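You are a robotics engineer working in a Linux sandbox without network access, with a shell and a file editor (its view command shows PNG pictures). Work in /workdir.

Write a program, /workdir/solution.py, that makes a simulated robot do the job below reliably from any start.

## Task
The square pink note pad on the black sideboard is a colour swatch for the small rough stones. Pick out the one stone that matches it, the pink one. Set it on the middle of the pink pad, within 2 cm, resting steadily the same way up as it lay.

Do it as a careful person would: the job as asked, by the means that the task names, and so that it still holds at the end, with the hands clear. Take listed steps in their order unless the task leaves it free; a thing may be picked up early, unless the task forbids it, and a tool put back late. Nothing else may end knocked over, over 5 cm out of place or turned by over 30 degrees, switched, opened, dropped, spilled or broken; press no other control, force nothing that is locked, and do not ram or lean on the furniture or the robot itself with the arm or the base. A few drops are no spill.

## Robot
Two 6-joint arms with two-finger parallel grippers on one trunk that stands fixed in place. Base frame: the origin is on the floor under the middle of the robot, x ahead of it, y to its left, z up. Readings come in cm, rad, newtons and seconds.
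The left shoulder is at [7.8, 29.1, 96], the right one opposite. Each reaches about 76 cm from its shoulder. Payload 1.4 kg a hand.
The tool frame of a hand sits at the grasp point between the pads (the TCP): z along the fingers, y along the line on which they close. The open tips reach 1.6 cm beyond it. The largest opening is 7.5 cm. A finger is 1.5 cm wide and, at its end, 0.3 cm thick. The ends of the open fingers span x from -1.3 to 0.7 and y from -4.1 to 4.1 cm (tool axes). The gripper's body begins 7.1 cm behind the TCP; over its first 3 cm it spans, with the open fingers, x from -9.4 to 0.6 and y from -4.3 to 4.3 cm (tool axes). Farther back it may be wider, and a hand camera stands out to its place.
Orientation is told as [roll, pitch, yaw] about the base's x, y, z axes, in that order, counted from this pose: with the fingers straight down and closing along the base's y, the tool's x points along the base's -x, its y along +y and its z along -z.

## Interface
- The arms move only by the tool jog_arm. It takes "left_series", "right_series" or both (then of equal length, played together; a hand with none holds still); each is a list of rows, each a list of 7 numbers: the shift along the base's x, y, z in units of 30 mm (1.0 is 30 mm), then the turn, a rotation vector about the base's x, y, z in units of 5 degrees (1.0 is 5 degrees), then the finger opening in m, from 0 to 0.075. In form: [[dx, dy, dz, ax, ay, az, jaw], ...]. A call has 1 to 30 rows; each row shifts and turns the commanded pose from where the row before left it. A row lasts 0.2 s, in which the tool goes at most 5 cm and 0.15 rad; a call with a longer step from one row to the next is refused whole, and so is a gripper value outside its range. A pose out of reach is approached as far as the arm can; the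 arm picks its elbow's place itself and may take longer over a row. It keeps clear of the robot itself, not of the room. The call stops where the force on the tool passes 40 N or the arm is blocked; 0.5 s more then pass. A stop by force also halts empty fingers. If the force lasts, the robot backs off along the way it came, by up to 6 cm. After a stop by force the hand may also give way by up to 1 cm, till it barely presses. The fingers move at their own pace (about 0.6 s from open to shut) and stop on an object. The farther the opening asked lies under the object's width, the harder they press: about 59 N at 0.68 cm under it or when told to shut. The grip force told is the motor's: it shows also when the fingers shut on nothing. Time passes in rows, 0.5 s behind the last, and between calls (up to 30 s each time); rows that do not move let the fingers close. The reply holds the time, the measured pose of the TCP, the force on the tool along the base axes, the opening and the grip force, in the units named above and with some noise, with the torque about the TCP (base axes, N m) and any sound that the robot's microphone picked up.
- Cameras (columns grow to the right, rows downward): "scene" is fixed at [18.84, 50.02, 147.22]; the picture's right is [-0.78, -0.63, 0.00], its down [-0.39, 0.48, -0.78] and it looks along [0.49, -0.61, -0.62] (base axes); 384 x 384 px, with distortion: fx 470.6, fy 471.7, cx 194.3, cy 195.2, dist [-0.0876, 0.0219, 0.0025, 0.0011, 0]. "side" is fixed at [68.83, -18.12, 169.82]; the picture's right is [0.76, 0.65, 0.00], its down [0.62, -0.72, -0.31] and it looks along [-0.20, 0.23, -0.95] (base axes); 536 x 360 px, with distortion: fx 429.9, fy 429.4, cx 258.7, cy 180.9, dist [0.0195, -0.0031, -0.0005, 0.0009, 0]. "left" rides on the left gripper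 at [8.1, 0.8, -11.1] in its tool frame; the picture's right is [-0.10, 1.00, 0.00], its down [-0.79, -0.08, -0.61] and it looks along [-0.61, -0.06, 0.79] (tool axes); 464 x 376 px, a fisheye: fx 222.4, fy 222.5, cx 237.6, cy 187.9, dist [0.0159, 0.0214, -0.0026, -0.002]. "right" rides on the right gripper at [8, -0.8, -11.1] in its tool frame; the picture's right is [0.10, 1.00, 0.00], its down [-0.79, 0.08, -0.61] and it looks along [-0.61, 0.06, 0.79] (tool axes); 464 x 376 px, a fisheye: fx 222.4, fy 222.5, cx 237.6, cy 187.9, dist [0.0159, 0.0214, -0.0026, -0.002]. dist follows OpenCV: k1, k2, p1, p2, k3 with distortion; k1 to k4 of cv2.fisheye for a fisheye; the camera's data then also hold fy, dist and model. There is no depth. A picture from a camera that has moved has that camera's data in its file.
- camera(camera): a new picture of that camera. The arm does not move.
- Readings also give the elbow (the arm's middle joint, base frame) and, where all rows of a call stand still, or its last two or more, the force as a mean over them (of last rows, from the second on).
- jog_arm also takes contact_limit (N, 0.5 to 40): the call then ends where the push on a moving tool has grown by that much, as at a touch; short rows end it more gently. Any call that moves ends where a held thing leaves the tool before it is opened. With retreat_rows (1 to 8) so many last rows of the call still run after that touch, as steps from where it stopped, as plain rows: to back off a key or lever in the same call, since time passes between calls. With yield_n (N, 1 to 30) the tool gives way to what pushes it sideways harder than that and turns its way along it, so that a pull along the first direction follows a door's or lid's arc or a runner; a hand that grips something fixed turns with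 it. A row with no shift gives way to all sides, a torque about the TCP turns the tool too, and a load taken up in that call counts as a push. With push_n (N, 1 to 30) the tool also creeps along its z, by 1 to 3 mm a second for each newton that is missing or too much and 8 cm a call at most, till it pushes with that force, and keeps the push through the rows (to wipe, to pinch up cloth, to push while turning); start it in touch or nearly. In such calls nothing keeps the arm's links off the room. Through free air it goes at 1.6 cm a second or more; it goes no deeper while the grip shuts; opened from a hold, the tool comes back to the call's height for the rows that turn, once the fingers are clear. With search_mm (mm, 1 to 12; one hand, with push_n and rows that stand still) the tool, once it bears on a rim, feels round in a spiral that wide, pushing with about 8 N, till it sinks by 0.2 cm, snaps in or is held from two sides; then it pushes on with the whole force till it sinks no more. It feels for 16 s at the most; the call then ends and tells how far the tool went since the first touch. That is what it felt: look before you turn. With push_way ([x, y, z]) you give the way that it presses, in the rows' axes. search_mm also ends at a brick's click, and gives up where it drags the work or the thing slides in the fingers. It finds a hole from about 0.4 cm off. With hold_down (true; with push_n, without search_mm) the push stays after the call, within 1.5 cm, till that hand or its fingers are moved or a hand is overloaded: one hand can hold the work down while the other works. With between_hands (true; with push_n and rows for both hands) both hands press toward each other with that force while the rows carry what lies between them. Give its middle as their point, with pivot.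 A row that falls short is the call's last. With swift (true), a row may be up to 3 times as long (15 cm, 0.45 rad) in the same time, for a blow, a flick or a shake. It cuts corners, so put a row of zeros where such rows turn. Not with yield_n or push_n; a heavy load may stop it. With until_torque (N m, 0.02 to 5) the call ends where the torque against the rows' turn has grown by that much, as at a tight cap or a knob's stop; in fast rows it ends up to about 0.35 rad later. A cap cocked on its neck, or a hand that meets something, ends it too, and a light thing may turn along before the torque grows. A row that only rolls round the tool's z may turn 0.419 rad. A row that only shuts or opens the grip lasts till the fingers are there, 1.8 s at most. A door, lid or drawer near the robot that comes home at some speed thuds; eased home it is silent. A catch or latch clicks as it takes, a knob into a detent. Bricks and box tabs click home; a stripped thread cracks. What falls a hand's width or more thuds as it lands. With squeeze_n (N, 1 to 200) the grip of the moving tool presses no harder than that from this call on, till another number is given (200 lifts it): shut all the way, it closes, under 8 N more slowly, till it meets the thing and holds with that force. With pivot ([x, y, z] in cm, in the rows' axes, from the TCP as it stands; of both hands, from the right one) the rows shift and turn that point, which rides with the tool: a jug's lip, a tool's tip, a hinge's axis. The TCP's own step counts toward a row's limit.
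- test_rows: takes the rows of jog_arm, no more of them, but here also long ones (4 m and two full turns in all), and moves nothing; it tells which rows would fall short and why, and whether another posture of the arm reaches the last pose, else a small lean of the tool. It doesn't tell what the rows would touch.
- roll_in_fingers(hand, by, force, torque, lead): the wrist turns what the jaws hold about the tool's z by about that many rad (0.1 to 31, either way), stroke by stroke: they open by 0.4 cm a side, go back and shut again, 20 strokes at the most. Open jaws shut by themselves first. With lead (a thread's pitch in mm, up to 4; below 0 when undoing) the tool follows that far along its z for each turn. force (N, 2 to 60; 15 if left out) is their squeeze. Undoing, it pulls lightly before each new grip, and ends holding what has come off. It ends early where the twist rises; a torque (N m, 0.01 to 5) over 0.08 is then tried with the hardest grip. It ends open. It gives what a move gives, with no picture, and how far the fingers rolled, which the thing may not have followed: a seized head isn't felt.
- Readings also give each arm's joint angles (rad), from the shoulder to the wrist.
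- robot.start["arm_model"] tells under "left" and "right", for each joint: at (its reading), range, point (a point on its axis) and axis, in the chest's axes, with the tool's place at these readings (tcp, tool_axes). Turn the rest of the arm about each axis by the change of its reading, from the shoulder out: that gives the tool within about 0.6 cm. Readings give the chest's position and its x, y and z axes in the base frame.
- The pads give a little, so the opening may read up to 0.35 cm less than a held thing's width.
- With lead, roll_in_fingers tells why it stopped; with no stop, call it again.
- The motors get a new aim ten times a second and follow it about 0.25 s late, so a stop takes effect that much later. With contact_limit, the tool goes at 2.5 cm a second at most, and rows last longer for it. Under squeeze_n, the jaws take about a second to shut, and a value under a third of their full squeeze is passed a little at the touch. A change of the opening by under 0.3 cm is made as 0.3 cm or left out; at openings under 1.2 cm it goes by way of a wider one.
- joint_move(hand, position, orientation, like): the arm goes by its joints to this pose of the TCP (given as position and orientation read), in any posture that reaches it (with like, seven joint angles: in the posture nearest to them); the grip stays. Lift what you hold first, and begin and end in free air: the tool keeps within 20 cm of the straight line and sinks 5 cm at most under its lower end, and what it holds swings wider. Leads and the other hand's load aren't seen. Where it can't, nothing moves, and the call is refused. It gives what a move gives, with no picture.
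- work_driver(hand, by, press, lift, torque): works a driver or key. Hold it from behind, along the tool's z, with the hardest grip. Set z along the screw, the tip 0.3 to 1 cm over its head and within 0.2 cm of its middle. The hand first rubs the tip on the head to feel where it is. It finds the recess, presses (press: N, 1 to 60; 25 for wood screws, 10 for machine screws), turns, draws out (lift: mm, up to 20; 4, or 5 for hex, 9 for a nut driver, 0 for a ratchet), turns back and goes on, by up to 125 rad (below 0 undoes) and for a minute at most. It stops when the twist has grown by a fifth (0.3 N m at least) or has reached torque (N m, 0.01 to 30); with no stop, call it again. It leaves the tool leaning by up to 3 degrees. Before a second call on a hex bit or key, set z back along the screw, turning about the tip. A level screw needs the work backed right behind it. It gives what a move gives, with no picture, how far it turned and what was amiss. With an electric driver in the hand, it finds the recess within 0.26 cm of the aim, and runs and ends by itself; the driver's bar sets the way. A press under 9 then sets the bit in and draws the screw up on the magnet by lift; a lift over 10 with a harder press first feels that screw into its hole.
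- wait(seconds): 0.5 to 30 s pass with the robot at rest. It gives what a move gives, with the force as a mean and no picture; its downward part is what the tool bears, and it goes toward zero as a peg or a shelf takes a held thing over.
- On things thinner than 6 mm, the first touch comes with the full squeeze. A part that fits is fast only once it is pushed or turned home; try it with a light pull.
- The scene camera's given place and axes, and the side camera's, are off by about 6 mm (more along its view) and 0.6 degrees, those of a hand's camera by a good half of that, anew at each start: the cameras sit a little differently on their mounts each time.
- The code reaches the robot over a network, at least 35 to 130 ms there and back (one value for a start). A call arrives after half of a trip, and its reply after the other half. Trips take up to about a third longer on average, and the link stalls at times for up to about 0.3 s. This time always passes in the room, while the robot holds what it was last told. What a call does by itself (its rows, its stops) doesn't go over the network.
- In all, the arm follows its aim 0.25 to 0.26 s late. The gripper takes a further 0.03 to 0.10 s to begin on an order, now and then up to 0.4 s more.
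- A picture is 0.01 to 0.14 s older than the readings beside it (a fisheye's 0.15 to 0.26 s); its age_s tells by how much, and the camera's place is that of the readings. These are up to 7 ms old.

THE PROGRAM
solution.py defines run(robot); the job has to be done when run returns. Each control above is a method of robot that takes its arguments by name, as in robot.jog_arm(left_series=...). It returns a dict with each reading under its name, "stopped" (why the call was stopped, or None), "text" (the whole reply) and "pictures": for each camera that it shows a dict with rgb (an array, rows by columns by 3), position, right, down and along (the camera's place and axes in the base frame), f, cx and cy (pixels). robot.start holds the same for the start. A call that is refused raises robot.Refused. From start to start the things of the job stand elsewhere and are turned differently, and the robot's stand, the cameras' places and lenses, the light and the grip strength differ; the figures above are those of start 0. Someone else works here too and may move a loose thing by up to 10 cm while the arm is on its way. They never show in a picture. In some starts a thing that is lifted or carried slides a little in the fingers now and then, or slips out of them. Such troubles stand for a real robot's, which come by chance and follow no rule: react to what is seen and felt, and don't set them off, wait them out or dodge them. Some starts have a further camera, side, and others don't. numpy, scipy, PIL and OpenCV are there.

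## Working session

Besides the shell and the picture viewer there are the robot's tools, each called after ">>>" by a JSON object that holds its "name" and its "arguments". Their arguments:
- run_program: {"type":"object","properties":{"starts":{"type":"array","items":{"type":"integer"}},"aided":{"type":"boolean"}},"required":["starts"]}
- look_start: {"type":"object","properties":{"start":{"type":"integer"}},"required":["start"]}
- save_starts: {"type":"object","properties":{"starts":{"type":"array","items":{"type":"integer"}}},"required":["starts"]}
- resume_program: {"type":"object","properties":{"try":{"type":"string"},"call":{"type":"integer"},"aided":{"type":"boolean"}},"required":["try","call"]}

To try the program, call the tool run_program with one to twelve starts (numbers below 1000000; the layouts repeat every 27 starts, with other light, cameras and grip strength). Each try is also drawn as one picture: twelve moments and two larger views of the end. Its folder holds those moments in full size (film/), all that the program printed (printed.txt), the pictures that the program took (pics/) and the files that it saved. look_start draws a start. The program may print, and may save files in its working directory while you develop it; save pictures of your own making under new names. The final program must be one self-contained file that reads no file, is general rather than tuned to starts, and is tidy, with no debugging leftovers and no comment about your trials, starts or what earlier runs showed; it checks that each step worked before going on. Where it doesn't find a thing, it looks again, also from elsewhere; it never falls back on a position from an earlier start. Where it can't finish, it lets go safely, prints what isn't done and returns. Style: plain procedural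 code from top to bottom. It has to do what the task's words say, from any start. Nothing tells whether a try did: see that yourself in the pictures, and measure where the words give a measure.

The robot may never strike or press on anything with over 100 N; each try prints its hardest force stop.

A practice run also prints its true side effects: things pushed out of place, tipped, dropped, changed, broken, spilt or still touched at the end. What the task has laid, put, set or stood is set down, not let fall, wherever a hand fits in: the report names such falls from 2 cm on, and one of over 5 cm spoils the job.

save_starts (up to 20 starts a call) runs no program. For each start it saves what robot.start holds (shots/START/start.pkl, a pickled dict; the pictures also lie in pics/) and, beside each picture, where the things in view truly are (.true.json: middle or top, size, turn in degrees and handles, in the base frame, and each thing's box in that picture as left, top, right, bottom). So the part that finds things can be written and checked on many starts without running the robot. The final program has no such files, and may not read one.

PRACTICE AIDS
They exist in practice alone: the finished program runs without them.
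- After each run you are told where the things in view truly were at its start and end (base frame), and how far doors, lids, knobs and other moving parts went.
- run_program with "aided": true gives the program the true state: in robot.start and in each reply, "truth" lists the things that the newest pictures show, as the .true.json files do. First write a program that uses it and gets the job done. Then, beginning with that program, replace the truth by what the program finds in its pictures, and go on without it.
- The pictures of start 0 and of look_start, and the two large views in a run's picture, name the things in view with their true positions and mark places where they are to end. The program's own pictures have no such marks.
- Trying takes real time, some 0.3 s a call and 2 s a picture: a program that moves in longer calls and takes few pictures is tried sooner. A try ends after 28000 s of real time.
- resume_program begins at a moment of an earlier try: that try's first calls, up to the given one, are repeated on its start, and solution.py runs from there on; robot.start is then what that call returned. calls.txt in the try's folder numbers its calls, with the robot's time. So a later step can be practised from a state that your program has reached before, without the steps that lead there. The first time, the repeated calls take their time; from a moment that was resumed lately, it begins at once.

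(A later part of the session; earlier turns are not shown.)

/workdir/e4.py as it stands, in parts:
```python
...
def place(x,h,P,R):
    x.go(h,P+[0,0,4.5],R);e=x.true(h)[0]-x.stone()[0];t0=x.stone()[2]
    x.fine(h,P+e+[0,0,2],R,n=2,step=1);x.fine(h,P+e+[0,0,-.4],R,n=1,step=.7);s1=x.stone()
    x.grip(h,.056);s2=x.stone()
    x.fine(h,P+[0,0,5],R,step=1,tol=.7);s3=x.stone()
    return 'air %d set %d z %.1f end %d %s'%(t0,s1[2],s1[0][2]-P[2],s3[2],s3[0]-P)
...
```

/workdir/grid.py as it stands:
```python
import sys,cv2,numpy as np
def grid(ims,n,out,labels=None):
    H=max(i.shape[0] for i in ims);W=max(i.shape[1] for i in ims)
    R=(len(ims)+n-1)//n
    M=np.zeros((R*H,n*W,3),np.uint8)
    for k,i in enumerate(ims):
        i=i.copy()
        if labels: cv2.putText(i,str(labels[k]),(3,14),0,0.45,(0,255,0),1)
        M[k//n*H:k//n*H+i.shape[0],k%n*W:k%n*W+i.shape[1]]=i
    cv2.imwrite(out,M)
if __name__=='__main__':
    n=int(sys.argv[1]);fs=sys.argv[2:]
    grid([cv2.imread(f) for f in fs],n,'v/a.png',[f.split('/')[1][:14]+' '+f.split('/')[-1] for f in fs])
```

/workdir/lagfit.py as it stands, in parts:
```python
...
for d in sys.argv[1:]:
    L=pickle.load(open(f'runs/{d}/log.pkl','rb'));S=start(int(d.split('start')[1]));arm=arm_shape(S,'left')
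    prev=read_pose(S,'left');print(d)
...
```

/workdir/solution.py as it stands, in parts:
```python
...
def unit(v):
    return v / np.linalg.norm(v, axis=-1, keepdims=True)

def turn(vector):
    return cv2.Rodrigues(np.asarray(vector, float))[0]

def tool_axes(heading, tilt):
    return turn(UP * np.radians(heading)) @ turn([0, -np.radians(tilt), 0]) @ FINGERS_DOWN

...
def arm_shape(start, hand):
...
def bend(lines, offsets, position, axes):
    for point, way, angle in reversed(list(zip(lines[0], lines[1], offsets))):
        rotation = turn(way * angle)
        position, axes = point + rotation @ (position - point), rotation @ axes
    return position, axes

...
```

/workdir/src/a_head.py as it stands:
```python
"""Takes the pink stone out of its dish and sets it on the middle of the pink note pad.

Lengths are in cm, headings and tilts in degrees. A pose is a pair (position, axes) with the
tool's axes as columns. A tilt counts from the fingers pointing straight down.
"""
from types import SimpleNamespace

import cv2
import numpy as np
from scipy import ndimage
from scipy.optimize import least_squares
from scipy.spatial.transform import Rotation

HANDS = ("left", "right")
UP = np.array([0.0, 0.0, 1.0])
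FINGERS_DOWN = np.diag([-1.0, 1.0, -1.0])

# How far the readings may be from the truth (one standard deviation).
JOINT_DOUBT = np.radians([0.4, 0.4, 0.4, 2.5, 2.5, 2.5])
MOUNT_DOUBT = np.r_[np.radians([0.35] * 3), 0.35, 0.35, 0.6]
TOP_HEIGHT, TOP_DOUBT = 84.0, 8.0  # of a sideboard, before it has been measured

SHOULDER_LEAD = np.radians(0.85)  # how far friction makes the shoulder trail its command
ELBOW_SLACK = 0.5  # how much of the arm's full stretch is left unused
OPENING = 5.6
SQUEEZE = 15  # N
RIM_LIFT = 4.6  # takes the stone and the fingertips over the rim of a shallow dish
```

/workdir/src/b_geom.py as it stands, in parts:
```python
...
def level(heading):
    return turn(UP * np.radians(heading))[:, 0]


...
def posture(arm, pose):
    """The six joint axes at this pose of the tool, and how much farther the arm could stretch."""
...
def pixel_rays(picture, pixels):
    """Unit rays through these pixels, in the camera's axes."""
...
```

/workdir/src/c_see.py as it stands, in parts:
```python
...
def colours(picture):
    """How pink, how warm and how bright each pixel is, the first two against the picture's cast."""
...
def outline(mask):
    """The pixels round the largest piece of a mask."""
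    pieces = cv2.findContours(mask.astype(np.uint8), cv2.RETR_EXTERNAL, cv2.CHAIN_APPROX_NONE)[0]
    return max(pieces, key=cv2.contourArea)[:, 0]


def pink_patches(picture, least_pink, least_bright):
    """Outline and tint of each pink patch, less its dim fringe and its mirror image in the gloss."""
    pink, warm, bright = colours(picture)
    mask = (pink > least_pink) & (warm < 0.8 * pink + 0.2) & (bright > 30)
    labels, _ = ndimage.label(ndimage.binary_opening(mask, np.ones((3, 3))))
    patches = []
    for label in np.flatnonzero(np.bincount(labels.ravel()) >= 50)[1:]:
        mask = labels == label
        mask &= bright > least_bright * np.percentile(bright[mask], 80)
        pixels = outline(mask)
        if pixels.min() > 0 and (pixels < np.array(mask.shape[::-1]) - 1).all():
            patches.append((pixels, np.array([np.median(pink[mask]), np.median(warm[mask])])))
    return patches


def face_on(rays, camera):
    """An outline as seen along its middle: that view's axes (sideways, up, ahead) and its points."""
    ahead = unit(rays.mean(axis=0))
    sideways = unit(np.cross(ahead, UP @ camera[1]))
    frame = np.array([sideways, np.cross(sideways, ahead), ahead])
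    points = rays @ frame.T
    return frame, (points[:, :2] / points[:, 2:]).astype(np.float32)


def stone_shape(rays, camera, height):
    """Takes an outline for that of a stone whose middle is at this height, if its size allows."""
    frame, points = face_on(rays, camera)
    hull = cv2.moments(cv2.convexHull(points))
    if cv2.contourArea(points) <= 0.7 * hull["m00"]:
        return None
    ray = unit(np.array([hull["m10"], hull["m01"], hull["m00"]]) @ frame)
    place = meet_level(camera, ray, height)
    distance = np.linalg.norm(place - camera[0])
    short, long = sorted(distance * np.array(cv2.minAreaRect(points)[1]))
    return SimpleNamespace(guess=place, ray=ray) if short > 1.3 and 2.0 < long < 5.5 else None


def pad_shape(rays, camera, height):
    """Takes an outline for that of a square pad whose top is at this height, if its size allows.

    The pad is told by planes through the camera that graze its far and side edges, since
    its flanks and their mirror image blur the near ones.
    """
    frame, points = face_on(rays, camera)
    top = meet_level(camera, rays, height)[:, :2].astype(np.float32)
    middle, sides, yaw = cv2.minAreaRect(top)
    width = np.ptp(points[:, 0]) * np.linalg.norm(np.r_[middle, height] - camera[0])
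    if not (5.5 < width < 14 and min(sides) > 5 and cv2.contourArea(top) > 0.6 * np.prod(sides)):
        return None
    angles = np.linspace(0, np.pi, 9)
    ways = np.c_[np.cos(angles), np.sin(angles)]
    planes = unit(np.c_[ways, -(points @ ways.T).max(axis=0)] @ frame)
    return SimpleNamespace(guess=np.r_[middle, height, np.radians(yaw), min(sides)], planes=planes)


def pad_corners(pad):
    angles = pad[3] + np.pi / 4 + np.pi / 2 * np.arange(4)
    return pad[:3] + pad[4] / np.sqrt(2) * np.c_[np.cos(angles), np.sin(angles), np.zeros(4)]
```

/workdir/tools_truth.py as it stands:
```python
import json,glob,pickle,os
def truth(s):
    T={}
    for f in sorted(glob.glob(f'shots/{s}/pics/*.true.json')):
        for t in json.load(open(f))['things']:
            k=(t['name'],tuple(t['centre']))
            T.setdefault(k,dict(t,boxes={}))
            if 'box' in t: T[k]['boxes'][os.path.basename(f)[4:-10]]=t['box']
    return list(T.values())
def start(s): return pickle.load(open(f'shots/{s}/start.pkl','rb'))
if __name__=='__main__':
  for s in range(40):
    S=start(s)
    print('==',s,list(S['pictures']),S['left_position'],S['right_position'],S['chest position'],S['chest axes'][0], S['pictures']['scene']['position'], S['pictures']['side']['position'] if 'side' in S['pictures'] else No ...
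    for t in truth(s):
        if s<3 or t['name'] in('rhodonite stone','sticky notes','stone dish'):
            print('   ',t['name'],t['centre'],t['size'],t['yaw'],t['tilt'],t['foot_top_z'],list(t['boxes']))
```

View /workdir/v/a.png

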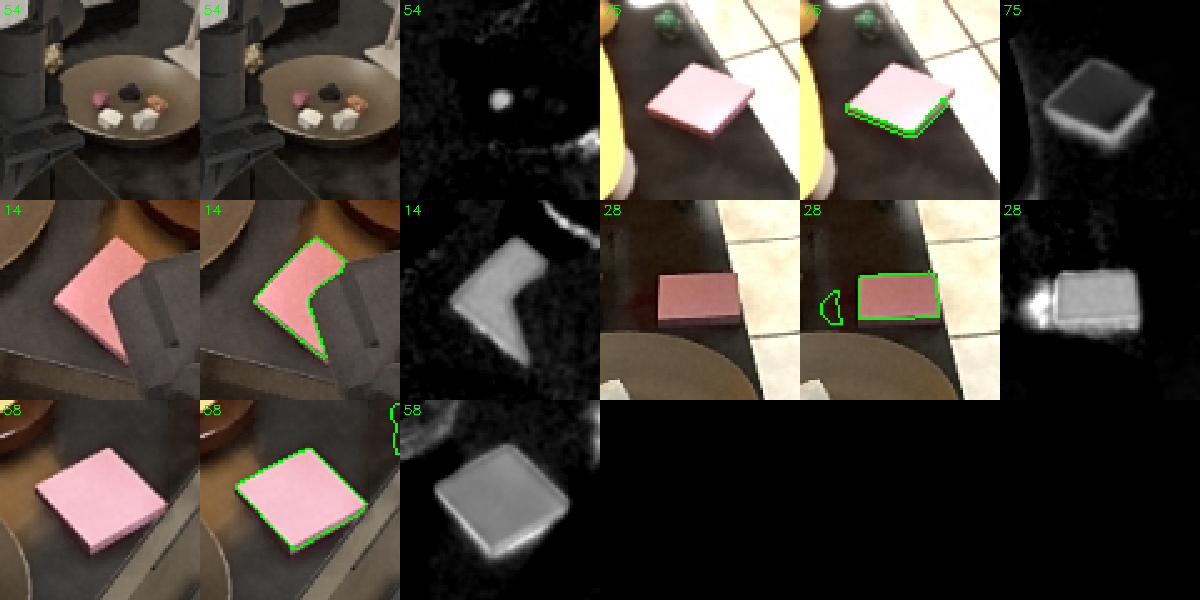

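```bash
cd /workdir && python - <<'E'
s=open('src/c_see.py').read()
a=s.index('def pink_patches');b=s.index('def face_on')
s=s[:a]+'''def pink_patches(picture, least_pink, least_bright):
    """Outlines of the pink patches, less their mirror image in the gloss, best match first."""
    pink, warm, bright = colours(picture)
    bleached = np.interp(bright, [235, 250], [1.0, 0.4])
    mask = (pink > least_pink * bleached) & (warm < 0.8 * pink + 0.2) & (bright > 30)
    labels, _ = ndimage.label(ndimage.binary_opening(mask, np.ones((3, 3))))
    patches = []
    for label in np.flatnonzero(np.bincount(labels.ravel()) >= 20)[1:]:
        patch = labels == label
        around = ndimage.binary_dilation(patch, iterations=4) & ~ndimage.binary_dilation(patch, iterations=2)
        patch &= bright > least_bright * np.percentile(bright[patch], 80)
        tint = np.array([np.median(pink[patch]), np.median(warm[patch])])
        pixels = outline(patch)
        if pixels.min() > 0 and (pixels < np.array(patch.shape[::-1]) - 1).all():
            patches.append((pixels, np.r_[tint, np.percentile(pink[around], 75), np.median(bright[patch])/np.median(bright), np.std(pink[patch])]))
    return patches


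'''+s[b:]
s=s.replace("    if not (5.5 < width < 14 and min(sides) > 5 and cv2.contourArea(top) > 0.6 * np.prod(sides)):\n","    whole = cv2.contourArea(points) > 0.88 * cv2.contourArea(cv2.convexHull(points))\n    if not (whole and 5.5 < width < 14 and min(sides) > 5):\n")
s=s.replace("short > 1.3 and 2.0 < long < 5.5","short > 1.2 and 1.8 < long < 5.5")
open('src/c_see.py','w').write(s)
E
cat > t_det.py <<'E'
import sys
exec(''.join(open(f'src/{f}.py').read() for f in('a_head','b_geom','c_see')))
from tools_truth import *
np.set_printoptions(precision=2,suppress=True,linewidth=200)
bad=0;st={'stone':[],'pad':[],'fstone':[],'fpad':[]}
for s in range(100):
    S=start(s);T={t['name']:t for t in truth(s)}
    for c in('scene','side'):
        p=S['pictures'][c];cam=(np.array(p['position']),np.array([p['right'],p['down'],p['along']]).T)
        for nm,tn,f,a in(('stone','rhodonite stone',stone_shape,(.26,.3)),('pad','sticky notes',pad_shape,(.18,.5))):
            X=np.array(T[tn]['centre']);good=[];fals=[]
            for px,tint in pink_patches(p,*a):
                sh=f(pixel_rays(p,px),cam,84.)
                if sh is None or min(np.hypot(*(sh.guess[:2]-[6,y])) for y in(30,-30))>85 or sh.guess[0]<25: continue
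                (good if np.linalg.norm(sh.guess[:2]-X[:2])<5 else fals).append((sh.guess,tint))
            if good: st[nm].append(good[0][1])
            st['f'+nm]+=[g[1] for g in fals]
            if len(good)!=1: print(s,c,nm,len(good))
for k,v in st.items():
    if v: print(k,len(v),np.percentile(v,[0,5,50,95,100],axis=0).T)
F=np.array(st['fstone']);print(F[(F[:,1]<.4)&(F[:,1]>0)&(F[:,0]>.35)])
print(np.array(st['fpad']))
E
python t_det.py | cut -c1-220 | tail -90
```

```text
8 side pad 0
14 side pad 0
79 side pad 0
stone 200 [[ 0.41  0.45  0.5   0.52  0.54]
 [ 0.12  0.17  0.25  0.32  0.35]
 [-0.03 -0.02  0.    0.04  0.08]
 [ 0.72  0.92  1.38  1.77  2.16]
 [ 0.07  0.07  0.09  0.1   0.1 ]]
pad 197 [[ 0.11  0.3   0.41  0.44  0.47]
 [-0.13  0.03  0.17  0.31  0.34]
 [ 0.    0.02  0.04  0.11  0.21]
 [ 1.48  1.73  2.29  3.16  3.54]
 [ 0.02  0.02  0.03  0.05  0.07]]
fstone 76 [[ 0.31  0.32  0.4   0.84  1.4 ]
 [-0.23 -0.18  0.38  0.79  1.12]
 [ 0.02  0.08  0.12  0.51  1.09]
 [ 0.37  0.39  0.51  0.88  1.58]
 [ 0.03  0.04  0.1   0.2   0.34]]
[[0.48 0.4  0.15 0.38 0.2 ]
 [0.38 0.38 0.22 0.5  0.11]
 [0.41 0.36 0.08 0.49 0.1 ]
 [0.44 0.37 0.22 0.5  0.11]
 [0.38 0.35 0.15 0.47 0.06]
 [0.35 0.32 0.12 0.42 0.05]
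 [0.43 0.36 0.09 0.42 0.1 ]
 [0.39 0.3  0.08 0.54 0.08]
 [0.36 0.29 0.12 0.47 0.06]
 [0.43 0.36 0.12 0.54 0.1 ]
 [0.37 0.35 0.14 0.44 0.07]
 [0.41 0.39 0.19 0.49 0.17]
 [0.39 0.38 0.19 0.53 0.1 ]]
[]
```

```bash
cd /workdir && python - <<'E'
s=open('src/c_see.py').read()
a=s.index('def pink_patches');b=s.index('def face_on')
s=s[:a]+'''def pink_patches(picture, least_pink, least_bright, worst_match):
    """Outlines of the pink patches, less their mirror image in the gloss, the best match first."""
    pink, warm, bright = colours(picture)
    bleached = np.interp(bright, [235, 250], [1.0, 0.4])
    mask = (pink > least_pink * bleached) & (warm < 0.8 * pink + 0.2) & (bright > 30)
    labels, _ = ndimage.label(ndimage.binary_opening(mask, np.ones((3, 3))))
    patches = []
    for label in np.flatnonzero(np.bincount(labels.ravel()) >= 20)[1:]:
        patch = labels == label
        around = ndimage.binary_dilation(patch, iterations=4) & ~ndimage.binary_dilation(patch, iterations=2)
        patch &= bright > least_bright * np.percentile(bright[patch], 80)
        off_tint = np.linalg.norm([np.median(pink[patch]), np.median(warm[patch])] - PINK)
        dimness = max(0.0, 0.7 - np.median(bright[patch]) / np.median(bright))
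        mismatch = off_tint + max(0.0, np.percentile(pink[around], 75)) + dimness / 2
        pixels = outline(patch)
        if mismatch < worst_match and pixels.min() > 0 and (pixels < np.array(patch.shape[::-1]) - 1).all():
            patches.append((mismatch, pixels))
    return [pixels for _, pixels in sorted(patches, key=lambda patch: patch[0])]


'''+s[b:]
open('src/c_see.py','w').write(s)
s=open('src/a_head.py').read()
s=s.replace("\nSHOULDER_LEAD","\nPINK = np.array([0.5, 0.24])  # log(R * B / G^2) and log(R / B)\n\nSHOULDER_LEAD")
open('src/a_head.py','w').write(s)
E
cat > src/d_est.py <<'E'

# ---------------------------------------------------------------- where things are

def new_rig(robot):
    """All that is known: the readings, the commands, and the unknowns with the sights that fix them."""
    start = robot.start
    rig = SimpleNamespace(
        robot=robot, reading=start, arms={hand: arm_shape(start, hand) for hand in HANDS},
        fixed_cameras=[camera for camera in ("scene", "side") if camera in start["pictures"]],
        jaw={hand: min(start[hand + "_gripper_width"], 7.5) for hand in HANDS},
        prior={}, value={}, sights=[], misfit=0.0, latest={}, held=None)
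    rig.command = {hand: read_pose(rig, hand) for hand in HANDS}
    for camera in rig.fixed_cameras:
        add_unknown(rig, camera, np.zeros(6), MOUNT_DOUBT)
    for hand in HANDS:
        add_unknown(rig, hand, np.zeros(6), 0.55 * MOUNT_DOUBT)
        add_unknown(rig, hand + " joints", np.zeros(6), JOINT_DOUBT)
    return rig


def add_unknown(rig, key, guess, doubt):
    rig.prior[key] = np.array([guess, doubt], float)
    rig.value[key] = np.array(guess, float)


def where(rig, name):
    return rig.value[rig.latest[name]][:3]


def read_pose(rig, hand):
    axes = Rotation.from_euler("xyz", rig.reading[hand + "_orientation"]).as_matrix() @ FINGERS_DOWN
    return np.array(rig.reading[hand + "_position"], float), axes


def true_pose(rig, hand):
    pose = read_pose(rig, hand)
    return bend(posture(rig.arms[hand], pose), rig.value[hand + " joints"], pose)


def as_read(rig, hand, pose):
    """What the readings show when the tool truly has this pose."""
    return bend(posture(rig.arms[hand], pose), -rig.value[hand + " joints"], pose)


def true_camera(view, value):
    (position, axes), mount = view.pose, value[view.camera]
    pose = position + axes @ mount[3:], axes @ turn(mount[:3])
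    return bend(view.joints, value[view.camera + " joints"], pose) if view.joints else pose


def sight_errors(sight, value):
    """How far a sight is from what these values would show, in standard deviations."""
    position, axes = true_camera(sight.view, value)
    thing = value[sight.key]
    distance = np.linalg.norm(thing[:3] - position)
    if sight.key[0] == "stone":
        return (unit(thing - position) @ axes - sight.ray) / np.hypot(0.15 / distance, 0.002)
    gaps = unit(pad_corners(thing) - position) @ axes @ sight.planes.T
    return gaps.max(axis=0) / np.hypot(0.12 / distance, 0.004)


def adjust(rig, sights):
    """The joint offsets, camera mounts and places that fit these sights best, and the misfit left."""
    means, doubts = np.hstack(list(rig.prior.values()))
    cuts = np.cumsum([prior.shape[1] for prior in rig.prior.values()])[:-1]

    def values(steps):
        return dict(zip(rig.prior, np.split(means + doubts * steps, cuts)))

    def errors(steps):
        value = values(steps)
        return np.concatenate([steps] + [sight_errors(sight, value) for sight in sights])

    fit = least_squares(errors, (np.hstack([rig.value[key] for key in rig.prior]) - means) / doubts,
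                        ftol=1e-3, max_nfev=20)
    return values(fit.x), 2 * fit.cost


def note_sight(rig, name, sight):
    """Adds a sight. If it does not fit the earlier ones, the thing has moved and gets a new place."""
    sight.key = rig.latest.get(name)
    if sight.key:
        value, misfit = adjust(rig, rig.sights + [sight])
        if misfit < rig.misfit + 25:
            rig.sights.append(sight)
            rig.value, rig.misfit = value, misfit
            return
    guess, doubt = sight.guess, np.array([20, 20, TOP_DOUBT, 0.5, 1.5][:len(sight.guess)])
    if sum(old.key[0] == name for old in rig.sights) > 2:
        doubt[2] = 1.0
        if name == "pad":
            guess[4], doubt[2], doubt[4] = rig.value[sight.key][4], 0.1, 0.1
    sight.key = rig.latest[name] = (name, len(rig.prior))
    add_unknown(rig, sight.key, guess, doubt)
    rig.sights.append(sight)
    rig.value, rig.misfit = adjust(rig, rig.sights)


def take_view(rig, camera, picture=None):
    picture = picture or rig.robot.camera(camera=camera)["pictures"][camera]
    pose = np.array(picture["position"]), np.array([picture["right"], picture["down"], picture["along"]]).T
    joints = posture(rig.arms[camera], read_pose(rig, camera)) if camera in HANDS else None
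    return SimpleNamespace(camera=camera, picture=picture, pose=pose, joints=joints)


def spot(rig, view, name, within=14.0):
    """Looks for the stone or the pad in a view, so far from its last place at most, and notes the sight."""
    camera = true_camera(view, rig.value)
    last = where(rig, name) if name in rig.latest else None
    shape_of, limits = (stone_shape, (0.26, 0.3, 0.3)) if name == "stone" else (pad_shape, (0.18, 0.5, 0.8))
    for pixels in pink_patches(view.picture, *limits):
        sight = shape_of(pixel_rays(view.picture, pixels), camera, TOP_HEIGHT if last is None else last[2])
        if sight is None or min(np.linalg.norm(sight.guess[:3] - arm.base) for arm in rig.arms.values()) > 85:
            continue
        if last is None or np.linalg.norm(sight.guess[:3] - last) < within:
            sight.view = view
            note_sight(rig, name, sight)
            return True
    return False

E
cat > src/e_move.py <<'E'

# ---------------------------------------------------------------- moves

def jog(rig, hand, poses, still=2, **options):
    """Commands the hand through these poses. Tells whether it got through them."""
    rows, jaw = [], [rig.jaw[hand] / 100]
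    for position, axes in poses:
        last_position, last_axes = rig.command[hand]
        rotation = Rotation.from_matrix(axes @ last_axes.T).as_rotvec(degrees=True)
        rows.append(((position - last_position) / 3).tolist() + (rotation / 5).tolist() + jaw)
        rig.command[hand] = position, axes
    rig.reading = rig.robot.jog_arm(**{hand + "_series": rows + [[0.0] * 6 + jaw] * still}, **options)
    if rig.reading["stopped"] or "out of reach" in rig.reading["text"]:
        rig.command[hand] = read_pose(rig, hand)
        return False
    return True


def move(rig, hand, pose, step=2.0):
    """Goes straight to a true pose. The shoulder's command leads by as much as the joint trails it."""
    start, start_axes = read_pose(rig, hand)
    end, end_axes = as_read(rig, hand, pose)
    rotation = Rotation.from_matrix(end_axes @ start_axes.T).as_rotvec()
    count = int(np.clip(max(np.linalg.norm(end - start) / step, np.linalg.norm(rotation) / 0.06) + 1, 2, 28))
    poses, elbow = [], posture(rig.arms[hand], (start, start_axes)).elbow
    for share in (1 - np.cos(np.linspace(0, np.pi, count + 1)[1:])) / 2:
        between = start + share * (end - start), turn(share * rotation) @ start_axes
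        joints = posture(rig.arms[hand], between)
        poses.append(bend(joints, SHOULDER_LEAD * np.sign(elbow[2] - joints.elbow[2]) * np.eye(6)[1], between))
        elbow = joints.elbow
    return jog(rig, hand, poses)


def settle(rig, hand, pose, step=1.5, close=0.3):
    """Goes to a true pose and takes up what the soft joints leave. Tells whether it got near."""
    position, axes = pose
    aim = position.copy()
    for _ in range(4):
        move(rig, hand, (aim, axes), step)
        miss = position - true_pose(rig, hand)[0]
        if rig.reading["stopped"] or not close < np.linalg.norm(miss) < 3:
            break
        aim += 0.8 * miss
    return not rig.reading["stopped"] and np.linalg.norm(miss) < close + 0.5


def rise(rig, hand, by):
    position, axes = true_pose(rig, hand)
    return settle(rig, hand, (position + by * UP, axes), close=0.5)


def touch_down(rig, hand, pose):
    """Lowers the tool till it rests on something, as is due at this pose. Tells how much higher it did.

    The forces read are too rough to feel a touch, but the tool then stops following its command.
    """
    position, axes = pose
    aim = position + 1.8 * UP
    move(rig, hand, (aim, axes), 0.7)
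    lags = []
    while not rig.reading["stopped"] and aim[2] > position[2] - 3:
        now = true_pose(rig, hand)[0]
        lags.append(now[2] - aim[2])
        free_lag = min(np.median(lags), 0.5)
        if lags[-1] > free_lag + 0.8:
            jog(rig, hand, [read_pose(rig, hand)])
            return now[2] - position[2]
        if lags[-1] < free_lag + 0.3:
            aim[:2] += 0.5 * (position - now)[:2]
        aim[2] -= 0.4
        move(rig, hand, (aim, axes))
    return np.inf


def set_jaw(rig, hand, opening):
    rig.jaw[hand] = opening
    jog(rig, hand, [], still=7, squeeze_n=SQUEEZE)


def heading_to(rig, hand, place):
    x, y, _ = place - rig.arms[hand].base
    return np.degrees(np.arctan2(y, x))


def least_tilt(rig, hand, place, tilt=0):
    """The tilt, from the given one on, at which the hand reaches a place. Above 75 it does not."""
    heading = heading_to(rig, hand, place)
    while tilt <= 75 and posture(rig.arms[hand], as_read(rig, hand, (place, tool_axes(heading, tilt)))).slack < ELBOW_SLACK:
        tilt += 1
    return tilt


def pose_by(rig, hand, place, back, above, tilt, swing=0):
    """A pose that faces a place from so far back and above, swung aside about the arm's base."""
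    base = rig.arms[hand].base
    heading = heading_to(rig, hand, place) - swing * np.sign(base[1])
    position = base + (np.linalg.norm((place - base)[:2]) - back) * level(heading)
    position[2] = place[2] + above
    return position, tool_axes(heading, least_tilt(rig, hand, position, tilt))


def park(rig, hand):
    """Draws a hand back before its own shoulder, clear of the furniture and of the other arm."""
    base = rig.arms[hand].base
    position, axes = true_pose(rig, hand)
    if position[2] < base[2] + 2:
        move(rig, hand, (np.r_[position[:2] - 4 * level(heading_to(rig, hand, position))[:2], base[2] + 3], axes))
    move(rig, hand, (base + [19, 0, 6], tool_axes(0, 0)))

E
cat > src/f_job.py <<'E'

# ---------------------------------------------------------------- the job

def search(rig, hand, name):
    """Looks for a thing anywhere: with the fixed cameras first, then round about with the hand's."""
    park(rig, hand)
    for camera in rig.fixed_cameras:
        if spot(rig, take_view(rig, camera), name, np.inf):
            return
    base = rig.arms[hand].base
    for heading in np.array([10, 30, 50, -10]) * -np.sign(base[1]):
        move(rig, hand, (base + 34 * level(heading) + 9 * UP, tool_axes(heading, 45)))
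        if spot(rig, take_view(rig, hand), name, np.inf):
            return
    raise RuntimeError(f"the {name} is not to be seen")


def measure(rig, hand, name, stations):
    """Looks at a thing from these stations in turn, and anew if it is gone or has moved meanwhile."""
    for _ in range(4):
        key = rig.latest[name]
        for station in stations:
            move(rig, hand, pose_by(rig, hand, where(rig, name), *station))
            view = take_view(rig, hand)
            seen = {thing: spot(rig, view, thing) for thing in ("stone", "pad")}
            if not seen[name]:
                search(rig, hand, name)
            if not seen[name] or rig.latest[name] != key:
                break
        else:
            return
    raise RuntimeError(f"the {name} cannot be made out well enough")


def holds(rig, hand):
    return 1.2 < rig.reading[hand + "_gripper_width"] < 4.6 and "left the tool" not in (rig.reading["stopped"] or "")


def pick(rig, hand, tilt):
    """Takes the stone low by its sides. Tells whether the fingers have it."""
    measure(rig, hand, "stone", [(8, 12, 30), (0, 7, tilt)])
    stone = where(rig, "stone")
    pose = pose_by(rig, hand, stone, 0.2, 0.5, tilt)
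    early = touch_down(rig, hand, pose)
    print("pick early", early)
    if early > 1.0:
        return False
    set_jaw(rig, hand, 0)
    position, axes = true_pose(rig, hand)
    rig.held = (stone - position) @ axes * [1, 0, 1]
    return holds(rig, hand)


def carry(rig, hand, tilt):
    """Takes the stone over the rim and to above the pad, wherever that lies by then."""
    if not rise(rig, hand, RIM_LIFT) or not holds(rig, hand):
        return None
    height = true_pose(rig, hand)[0][2]
    for _ in range(4):
        key, pad = rig.latest["pad"], where(rig, "pad")
        position, axes = pose_by(rig, hand, pad, 0, 1.2, tilt)
        position[:2] -= (axes @ rig.held)[:2]
        if not settle(rig, hand, (np.r_[position[:2], height], axes), 1.0, 0.6) or not holds(rig, hand):
            return None
        if spot(rig, take_view(rig, hand), "pad") and rig.latest["pad"] == key:
            position[:2] += (where(rig, "pad") - pad)[:2]
            return position + 0.3 * UP, axes
    raise RuntimeError("the pad cannot be made out")


def do_job(rig):
    for name in ("pad", "stone"):
        if not any(spot(rig, take_view(rig, camera, rig.reading["pictures"][camera]), name) for camera in rig.fixed_cameras):
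            raise RuntimeError("not found")
    hand = "left"
    park(rig, "right")
    rig.jaw[hand] = OPENING
    measure(rig, hand, "stone", [(17, 17, 30)])
    measure(rig, hand, "pad", [(11, 12, 35)])
    for _ in range(3):
        need = least_tilt(rig, hand, where(rig, "pad") + 1.2 * UP)
        tilt = least_tilt(rig, hand, where(rig, "stone"), int(np.clip(need, 40, 55)))
        print("tilts", tilt, need)
        if pick(rig, hand, tilt):
            pose = carry(rig, hand, tilt)
            if pose:
                early = touch_down(rig, hand, pose)
                print("place early", early)
                if early < 1.2:
                    set_jaw(rig, hand, OPENING)
                    rise(rig, hand, 6)
                    take_view(rig, hand)
                    move(rig, hand, pose_by(rig, hand, where(rig, "pad"), 9, 11, 30))
                    take_view(rig, hand)
                    return
        print("failed", rig.reading["stopped"], rig.reading[hand + "_gripper_width"])
        if holds(rig, hand):
            return
        rise(rig, hand, 6)
        set_jaw(rig, hand, OPENING)


def run(robot):
    rig = new_rig(robot)
    try:
        do_job(rig)
    except (RuntimeError, robot.Refused) as trouble:
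        print("Not done:", trouble)
    park(rig, "left")
E
cat > src/z_dev.py <<'E'

import pickle, time, traceback
np.set_printoptions(precision=2, suppress=True, linewidth=200)
LOG = []
_run = run
class Tap:
    def __init__(s, robot): s._r = robot; s.start = robot.start; s.Refused = robot.Refused; s.T = {}
    def __getattr__(s, n):
        def f(**k):
            r = getattr(s._r, n)(**k)
            import sys
            fr = sys._getframe(1); st = []
            while fr and fr.f_code.co_name != 'run': st.append(fr.f_code.co_name); fr = fr.f_back
            LOG.append(dict(call=n, args=k, reply=r, stack='/'.join(st[::-1]), value=dict(RIG[0].value) if RIG else None, latest=dict(RIG[0].latest) if RIG else None, held=RIG[0].held, command=dict(RIG[0].command)))
            return r
        return f
RIG = []
_new = new_rig
def new_rig(robot):
    RIG[:] = [_new(robot)]; return RIG[0]
_note = note_sight
def note_sight(rig, name, sight):
    m, k = rig.misfit, rig.latest.get(name); _note(rig, name, sight)
    LOG.append(dict(call='note', name=name, key=rig.latest[name], dm=rig.misfit - m, value=dict(rig.value), camera=sight.view.camera))
    if k and k != rig.latest[name]: print('MOVED', name, rig.value[k][:3], where(rig, name), 't', rig.reading['clock'])
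def run(robot):
    try: _run(Tap(robot))
    except Exception: traceback.print_exc(); print(traceback.format_exc()[-600:])
    pickle.dump((robot.start, LOG), open('log.pkl', 'wb'))
E
cat > build.sh <<'E'
cat src/[a-y]_*.py > final.py
if [ "$1" = final ]; then cp final.py solution.py; else cat final.py src/z_dev.py $1 > solution.py; fi
python -m py_compile solution.py
E
sh build.sh
```

```text
(no output)
```

>>> {"name": "run_program", "arguments": {"starts": [0,1,2], "aided": true}}

```text
start 0: the program ran to its end; ended at 72 s after 34 calls; force stops 0; side effects: none; picture: runs/012_start0/film.png
truly, at the start (base frame, cm): rhodonite stone middle [66.4, 16.1, 83.5], turned -144.0 degrees; sticky notes middle [62.3, -16.8, 82.5], turned -86.0 degrees; quartz stone middle [64.7, 11.1, 83.5], turned -72.0 degrees; coral piece middle [63.4, 31.3, 86.8], turned -90.0 degrees; stone dish middle [69.0, 12.5, 83.9], turned -90.0 degrees; quartz stone middle [69.0, 8.0, 83.7], turned 0.0 degrees; malachite stone middle [59.5, -30.0, 82.9], turned -90.0 degrees
truly, at the end (base frame, cm): rhodonite stone middle [66.4, 16.1, 83.5], turned -144.0 degrees; sticky notes middle [62.3, -16.8, 82.5], turned -86.0 degrees; malachite stone middle [59.5, -30.0, 82.9], turned -90.0 degrees; coral piece middle [63.4, 31.3, 86.8], turned -90.0 degrees; table flag middle [66.5, -35.7, 105.5], turned 40.0 degrees; pyrite cluster middle [62.8, -42.5, 83.9], turned -90.0 degrees
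truly, parts that move: salt lamp switch turns from 0 (shut) to 50 (open) degrees: 50 at the start, 50 to 50 on the way, 50 at the end; black sideboard top drawer slides from 0 (shut) to 280 (open) mm: 0 at the start, 0 to 0 on the way, 0 at the end
tilts 55 66
Not done: the stone cannot be made out well enough

start 1: the program ran to its end; ended at 99 s after 54 calls; force stops 0; side effects: none; picture: runs/012_start1/film.png
truly, at the start (base frame, cm): rhodonite stone middle [66.4, 11.1, 83.5], turned -144.0 degrees; sticky notes middle [60.0, -12.9, 82.5], turned 85.0 degrees; coral piece middle [63.4, 26.3, 86.8], turned -90.0 degrees
truly, at the end (base frame, cm): rhodonite stone middle [66.1, 11.7, 83.5], turned -148.0 degrees; sticky notes middle [60.0, -12.9, 82.5], turned 85.0 degrees; malachite stone middle [59.5, -35.0, 82.9], turned -90.0 degrees; coral piece middle [63.4, 26.3, 86.8], turned -90.0 degrees; table flag middle [66.5, -40.7, 105.5], turned 40.0 degrees
truly, parts that move: black sideboard top drawer slides from 0 (shut) to 280 (open) mm: 0 at the start, 0 to 0 on the way, 0 at the end
tilts 52 52
pick early 0.6864660233333097
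failed None 0.0
tilts 55 61
pick early 1.1104382030422641
failed None 5.57
tilts 55 63
MOVED stone [67.53 10.65 82.64] [68.43 11.28 82.64] t 64.2
MOVED pad [ 61.87 -16.1   81.38] [ 62.49 -16.4   81.58] t 64.2
MOVED stone [68.25 11.54 82.64] [66.66 10.95 82.64] t 69.6
MOVED pad [ 62.55 -16.32  81.58] [ 61.53 -16.12  81.57] t 72.8
pick early 1.0612295774079428
failed None 5.57

start 2: the program ran to its end; ended at 76 s after 41 calls; force stops 0; side effects: rhodonite tipped; rhodonite is still touched; picture: runs/012_start2/film.png
truly, at the start (base frame, cm): rhodonite stone middle [66.4, 11.1, 83.5], turned -144.0 degrees; sticky notes middle [61.9, -13.7, 82.5], turned -160.0 degrees; malachite stone middle [59.5, -35.0, 82.9], turned -90.0 degrees; coral piece middle [63.4, 26.3, 86.8], turned -90.0 degrees; quartz stone middle [64.7, 6.1, 83.5], turned -72.0 degrees
truly, at the end (base frame, cm): rhodonite stone middle [25.4, 29.6, 103.4], turned -124.0 degrees; sticky notes middle [61.9, -13.7, 82.5], turned -160.0 degrees; malachite stone middle [59.5, -35.0, 82.9], turned -90.0 degrees; coral piece middle [63.4, 26.3, 86.8], turned -90.0 degrees; table flag middle [66.5, -40.7, 105.5], turned 40.0 degrees
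truly, parts that move: salt lamp switch turns from 0 (shut) to 50 (open) degrees: 50 at the start, 50 to 50 on the way, 50 at the end; black sideboard top drawer slides from 0 (shut) to 280 (open) mm: 0 at the start, 0 to 0 on the way, 0 at the end
tilts 55 58
pick early 1.201177353141162
failed None 5.6
tilts 55 58
pick early 0.6505825311088387
failed None 2.7
```

```bash
cd /workdir && cat > an.py <<'E'
import sys,pickle
exec(open('final.py').read())
np.set_printoptions(precision=1,suppress=True,linewidth=200,floatmode='fixed')
def load(d):
    import glob
    return pickle.load(open(glob.glob(f'runs/{d}/log.pkl')[0],'rb'))
def tr(S,L):
    T={t['name']:t for t in S.get('truth',[])};rd=S;n=0
    for e in L:
        if e['call']!='note':
            n+=1
            for t in e['reply'].get('truth',[]): T[t['name']]=t
            if 'left_position' in e['reply']: rd=e['reply']
        yield n,e,T,rd
def tpose(S,rd,h,value):
    rig=SimpleNamespace(reading=rd,arms={h:arm_shape(S,h)},value=value);return true_pose(rig,h)
if __name__=='__main__':
    S,L=load(sys.argv[1]);kinds=sys.argv[2];lo,hi=(map(int,sys.argv[3:5]) if len(sys.argv)>3 else(0,999))
    for n,e,T,rd in tr(S,L):
        if not lo<=n<=hi: continue
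        st=T.get('rhodonite stone',dict(centre=[0,0,0],yaw=0,tilt=0));pd=T.get('sticky notes',dict(centre=[0,0,0]))
        if e['call']=='note' and 'n' in kinds:
            v=e['value'][e['key']];X=np.array(st['centre'] if e['name']=='stone' else np.add(pd['centre'],[0,0,.5]))
            print(n,'  ',e['camera'],e['key'],'dm %.1f'%e['dm'],'err',v[:3]-X,v[4:],'dq',np.degrees(e['value'][(e['camera'] if e['camera'] in HANDS else 'left')+' joints']))
        if e['call']=='jog_arm' and 'j' in kinds:
            h='left' if 'left_series' in e['args'] else 'right';p,R=tpose(S,rd,h,e['value'])
            print(n,h[0],e['stack'].replace('do_job/','').replace('/jog','').replace('/move',''),p,'t%.0f'%np.degrees(np.arccos(-R[2,2])),'w',rd[h+'_gripper_width'],'lag',e['command'][h][0]-rd[h+'_position'],'st',st['centre'],st['tilt'],(rd['stopped'] or '')[:60],'SHORT' if 'out of reach' in rd['text'] else '')
        if e['call']=='camera' and 'c' in kinds: print(n,'camera',e['args']['camera'],e['stack'])
E
cat > pv.py <<'E'
# pv.py cols run:call,call ... ; draws patches
from an import *
from grid import grid
ims=[];lab=[];zoom=float(sys.argv[2])
for a in sys.argv[3:]:
    d,cs=a.split(':');S,L=load(d);E=[(n,e) for n,e,T,rd in tr(S,L) if e['call']=='camera']
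    if cs=='all': sel=E
    elif cs[0]=='-': sel=[E[int(c)] for c in cs.split(',')]
    else: sel=[x for x in E if str(x[0]) in cs.split(',')]
    for n,e in sel:
        p=list(e['reply']['pictures'].values())[0];im=(255*(p['rgb']/255.)**.8).astype(np.uint8)
        if zoom>0:
          for px in pink_patches(p,.18,.5,.8): im[px[:,1],px[:,0]]=(0,120,255)
          for px in pink_patches(p,.26,.3,.3): im[px[:,1],px[:,0]]=(0,255,0)
        if p.get('model')=='fisheye': im=im[:230,40:440]
        ims.append(cv2.resize(im[...,::-1],None,fx=abs(zoom),fy=abs(zoom),interpolation=cv2.INTER_AREA if abs(zoom)<1 else cv2.INTER_CUBIC));lab.append(f'{d} {n}')
grid(ims,int(sys.argv[1]),'v/a.png',lab)
E
python an.py 012_start0 n 0 16; python an.py 012_start1 n 0 12;python an.py 012_start2 n 0 12; python pv.py 4 1 012_start0:4,6,8,10 012_start1:4,6,8,10 012_start2:4,6,8,10
```

```text
0    scene ('pad', 6) dm 0.2 err [ 0.2 -0.4  0.0] [7.6] dq [-0.0  0.0  0.0 -0.0  0.0 -0.0]
0    scene ('stone', 7) dm 0.0 err [-0.5  0.3  0.5] [] dq [ 0.0  0.0  0.0 -0.0 -0.0  0.0]
3    left ('stone', 7) dm 0.5 err [-1.7  1.1  2.4] [] dq [ 0.0  0.0  0.1  1.4 -0.7 -0.1]
3    left ('pad', 6) dm 1.0 err [ 0.3 -0.5  0.2] [7.4] dq [ 0.0  0.1  0.1  2.0 -0.2 -0.2]
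5    left ('pad', 6) dm 3.6 err [-0.6 -0.5  1.1] [7.3] dq [ 0.2  0.3  0.1  2.2  1.3 -0.6]
7    left ('stone', 7) dm 2.8 err [-0.8 -0.0  0.5] [] dq [ 0.1  0.3  0.1  2.2  1.0 -0.9]
7    left ('pad', 6) dm 1.0 err [-0.4 -0.8  0.8] [7.4] dq [ 0.1  0.3  0.1  2.2  1.0 -0.9]
12    scene ('stone', 7) dm 0.2 err [-0.9 -0.1  0.5] [] dq [ 0.1  0.3  0.1  2.1  1.0 -0.9]
14    left ('stone', 7) dm 0.8 err [-0.8 -0.1  0.6] [] dq [ 0.1  0.3  0.1  2.1  1.0 -0.8]
14    left ('pad', 6) dm 3.9 err [-0.6 -0.6  1.0] [7.4] dq [ 0.2  0.3  0.1  2.1  1.1 -0.8]
0    scene ('pad', 6) dm 0.7 err [ 1.8 -2.0 -1.1] [7.2] dq [-0.0 -0.0  0.0  0.0  0.0  0.0]
0    scene ('stone', 7) dm 0.0 err [ 0.2 -0.2  0.5] [] dq [ 0.0 -0.0 -0.0 -0.0 -0.0  0.0]
3    left ('stone', 7) dm 0.5 err [-1.2  0.9  2.4] [] dq [ 0.0  0.0  0.1  1.4 -0.4 -0.0]
3    left ('pad', 6) dm 2.1 err [-1.0  1.8  2.5] [7.0] dq [-0.0  0.1  0.1  2.1  0.3  0.1]
5    left ('stone', 7) dm 1.5 err [0.4 0.1 0.1] [] dq [-0.0  0.0  0.1  2.5 -0.2  0.8]
5    left ('pad', 6) dm 9.9 err [-1.1 -0.9  0.8] [7.4] dq [0.3 0.2 0.1 3.0 1.6 1.8]
7    left ('stone', 7) dm 12.6 err [-0.7  0.1 -0.1] [] dq [0.0 0.3 0.0 3.4 0.5 0.8]
7    left ('pad', 6) dm 11.0 err [ 1.4 -2.5 -1.2] [8.1] dq [-0.2  0.6  0.0  2.4 -0.1  0.8]
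9    left ('stone', 7) dm 5.4 err [ 0.3 -0.4 -0.4] [] dq [-0.1  0.5 -0.0  2.4  0.4  1.2]
0    scene ('pad', 6) dm 0.1 err [-0.1  0.6  0.4] [7.5] dq [-0.0  0.0  0.0  0.0  0.0  0.0]
0    scene ('stone', 7) dm 0.0 err [0.0 0.4 0.5] [] dq [ 0.0  0.0  0.0  0.0 -0.0 -0.0]
3    left ('stone', 7) dm 0.0 err [-0.1 -0.2  1.4] [] dq [ 0.0 -0.0 -0.0 -0.2 -0.3 -0.0]
3    left ('pad', 6) dm 1.7 err [-0.1  0.3  0.5] [7.4] dq [ 0.0 -0.0 -0.0  0.8 -0.5  0.9]
5    left ('stone', 7) dm 0.5 err [ 0.1  0.2 -0.3] [] dq [ 0.1 -0.1 -0.0  1.6 -1.0  0.3]
5    left ('pad', 6) dm 5.0 err [-0.6 -0.6  0.4] [7.5] dq [ 0.5 -0.1 -0.1  1.7  0.8  0.9]
7    left ('stone', 7) dm 3.0 err [-0.6 -0.0 -0.5] [] dq [ 0.4 -0.1 -0.0  2.2  0.5  0.4]
7    left ('pad', 6) dm 5.1 err [-0.5 -0.5 -0.3] [7.7] dq [ 0.3  0.0 -0.0  2.1  0.3  0.4]
9    left ('stone', 7) dm 0.7 err [-0.6  0.1 -0.5] [] dq [ 0.3  0.1 -0.0  2.0  0.3  0.4]Traceback (most recent call last):
  File "/workdir/pv.py", line 17, in <module>
    grid(ims,int(sys.argv[1]),'v/a.png',lab)
    ~~~~^^^^^^^^^^^^^^^^^^^^^^^^^^^^^^^^^^^^
  File "/workdir/grid.py", line 3, in grid
    H=max(i.shape[0] for i in ims);W=max(i.shape[1] for i in ims)
ValueError: max() iterable argument is empty
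```

View /workdir/v/a.png

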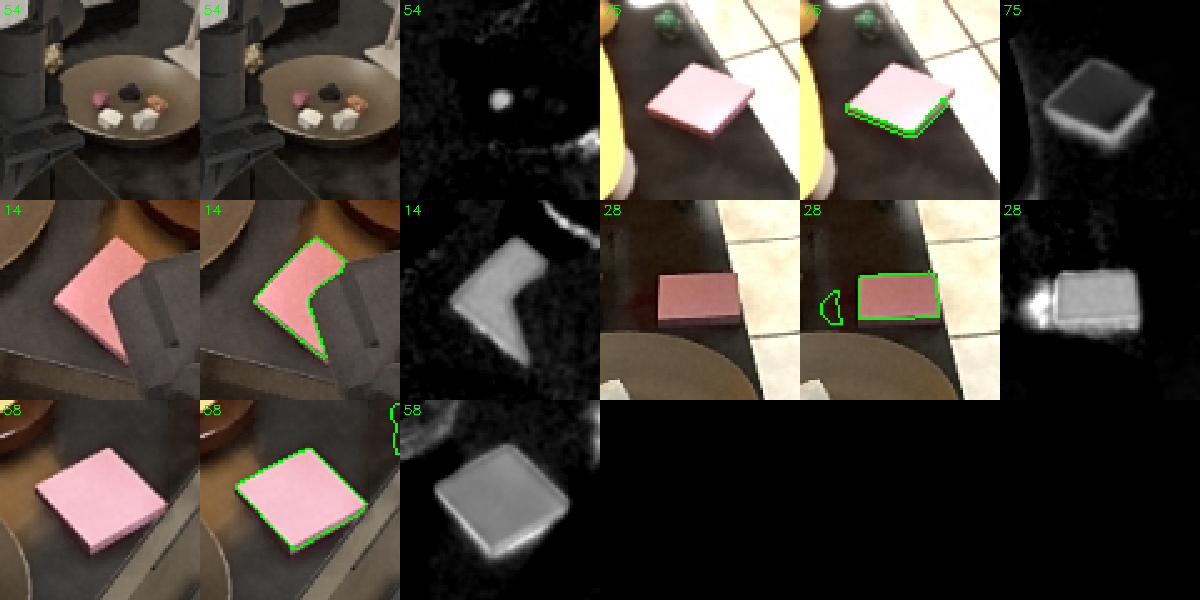

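```bash
cd /workdir && python pv.py 4 1 012_start0:3,5,7,9 012_start1:3,5,7,9 012_start2:3,5,7,9; python an.py 012_start2 j | cut -c1-170
```

```text
1 r park [ 25.4 -30.0 101.8] t1 w 7.51 lag [-0.3  0.0 -0.0] st [66.4, 11.1, 83.5] 0  
2 l measure [ 50.0  16.6 100.4] t29 w 5.6 lag [ 0.2 -0.2 -0.1] st [66.4, 11.1, 83.5] 0  
4 l measure [53.2 -6.4 95.2] t38 w 5.6 lag [-0.2 -0.2 -0.6] st [66.4, 11.1, 83.5] 0  
6 l pick/measure [58.3 12.8 95.0] t30 w 5.6 lag [-0.0  0.3 -0.4] st [66.4, 11.1, 83.5] 0  
8 l pick/measure [65.8 10.9 89.7] t55 w 5.6 lag [ 0.0  0.2 -0.8] st [66.4, 11.1, 83.5] 0  
10 l pick/touch_down [65.6 11.1 85.3] t55 w 5.6 lag [-0.1  0.2 -0.9] st [66.4, 11.1, 83.5] 0  
11 l pick/touch_down [65.7 11.2 85.2] t55 w 5.6 lag [-0.3  0.2 -1.2] st [66.4, 11.1, 83.5] 0  
12 l pick/touch_down [65.9 11.2 85.1] t56 w 5.6 lag [-0.4  0.2 -1.5] st [66.4, 11.1, 83.5] 0  
13 l pick/touch_down [66.0 11.1 85.0] t56 w 5.6 lag [-0.6  0.2 -1.8] st [66.4, 11.1, 83.5] 0  
14 l pick/touch_down [66.1 11.2 84.9] t57 w 5.6 lag [-0.7  0.2 -2.1] st [66.4, 11.1, 83.5] 0  
15 l pick/touch_down [66.2 11.2 84.7] t57 w 5.6 lag [-0.8  0.2 -2.3] st [66.4, 11.1, 83.5] 0  
16 l pick/touch_down [66.2 11.2 84.7] t58 w 5.6 lag [ 0.0 -0.0 -0.0] st [66.4, 11.1, 83.5] 0  
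17 l rise/settle [66.2 11.3 90.2] t57 w 5.6 lag [ 0.1 -0.0  1.4] st [66.4, 11.1, 83.5] 0  
18 l rise/settle [66.1 11.3 90.5] t57 w 5.6 lag [ 0.1 -0.1  1.5] st [66.4, 11.1, 83.5] 0  
19 l set_jaw [66.1 11.3 90.5] t57 w 5.6 lag [ 0.1 -0.1  1.5] st [66.4, 11.1, 83.5] 0  
20 l pick/measure [58.4 13.7 94.5] t30 w 5.6 lag [-0.2 -0.1 -0.3] st [66.4, 11.1, 83.5] 0  
22 l pick/measure [65.7 11.2 90.1] t55 w 5.6 lag [-0.1 -0.0 -0.9] st [66.4, 11.1, 83.5] 0  
24 l pick/touch_down [65.5 11.3 85.5] t55 w 5.6 lag [-0.2 -0.1 -0.9] st [66.4, 11.1, 83.5] 0  
25 l pick/touch_down [65.5 11.2 85.2] t55 w 5.6 lag [-0.2 -0.2 -1.0] st [66.4, 11.1, 83.5] 0  
26 l pick/touch_down [65.6 11.2 84.6] t55 w 5.6 lag [-0.3 -0.2 -0.9] st [66.4, 11.1, 83.5] 0  
27 l pick/touch_down [65.5 11.2 84.4] t55 w 5.6 lag [-0.4 -0.2 -1.0] st [66.4, 11.1, 83.5] 0  
28 l pick/touch_down [65.7 11.0 84.4] t56 w 5.6 lag [-0.5 -0.1 -1.4] st [66.4, 11.1, 83.5] 0  
29 l pick/touch_down [65.9 11.0 84.3] t56 w 5.6 lag [-0.7 -0.0 -1.8] st [66.4, 11.1, 83.5] 0  
30 l pick/touch_down [66.1 10.9 84.3] t57 w 5.6 lag [-0.9  0.1 -2.2] st [66.4, 11.1, 83.5] 0  
31 l pick/touch_down [66.2 11.0 84.4] t57 w 5.6 lag [-0.1 -0.1 -0.1] st [66.4, 11.1, 83.5] 0  
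32 l pick/set_jaw [66.2 11.0 84.5] t57 w 2.7 lag [-0.1 -0.0 -0.2] st [66.3, 11.2, 83.5] 1  
33 l carry/rise/settle [66.1 11.1 88.5] t57 w 2.7 lag [ 0.2 -0.1  1.5] st [66.2, 11.2, 87.4] 2  
34 l carry/rise/settle [66.0 11.1 88.6] t57 w 2.7 lag [ 0.3 -0.2  1.8] st [66.0, 11.3, 87.5] 2  
35 l carry/rise/settle [66.2 10.9 89.3] t57 w 2.7 lag [ 0.3 -0.2  1.5] st [66.3, 11.2, 88.2] 2  
36 l carry/settle [ 61.1 -13.7  88.5] t56 w 2.7 lag [ 0.4 -0.6 -0.3] st [60.3, -13.3, 87.2] 2  SHORT
37 l carry/settle [ 61.1 -13.7  88.5] t56 w 2.7 lag [ 0.9 -1.3  2.4] st [60.6, -12.9, 87.2] 2  SHORT
38 l carry/settle [ 61.7 -12.9  88.1] t56 w 2.7 lag [ 0.6 -2.7  3.4] st [60.5, -12.9, 86.7] 3  SHORT
39 l carry/settle [ 61.1 -13.6  88.2] t56 w 2.7 lag [ 1.1 -3.3  4.2] st [60.2, -13.1, 86.8] 3  SHORT
40 l park [ 58.0 -11.3  99.7] t57 w 2.7 lag [-0.0  0.2  0.3] st [57.7, -11.1, 98.4] 2  
41 l park [ 25.5  29.7 103.3] t1 w 2.61 lag [-0.4  0.3 -1.5] st [25.4, 29.6, 103.4] 56  
```

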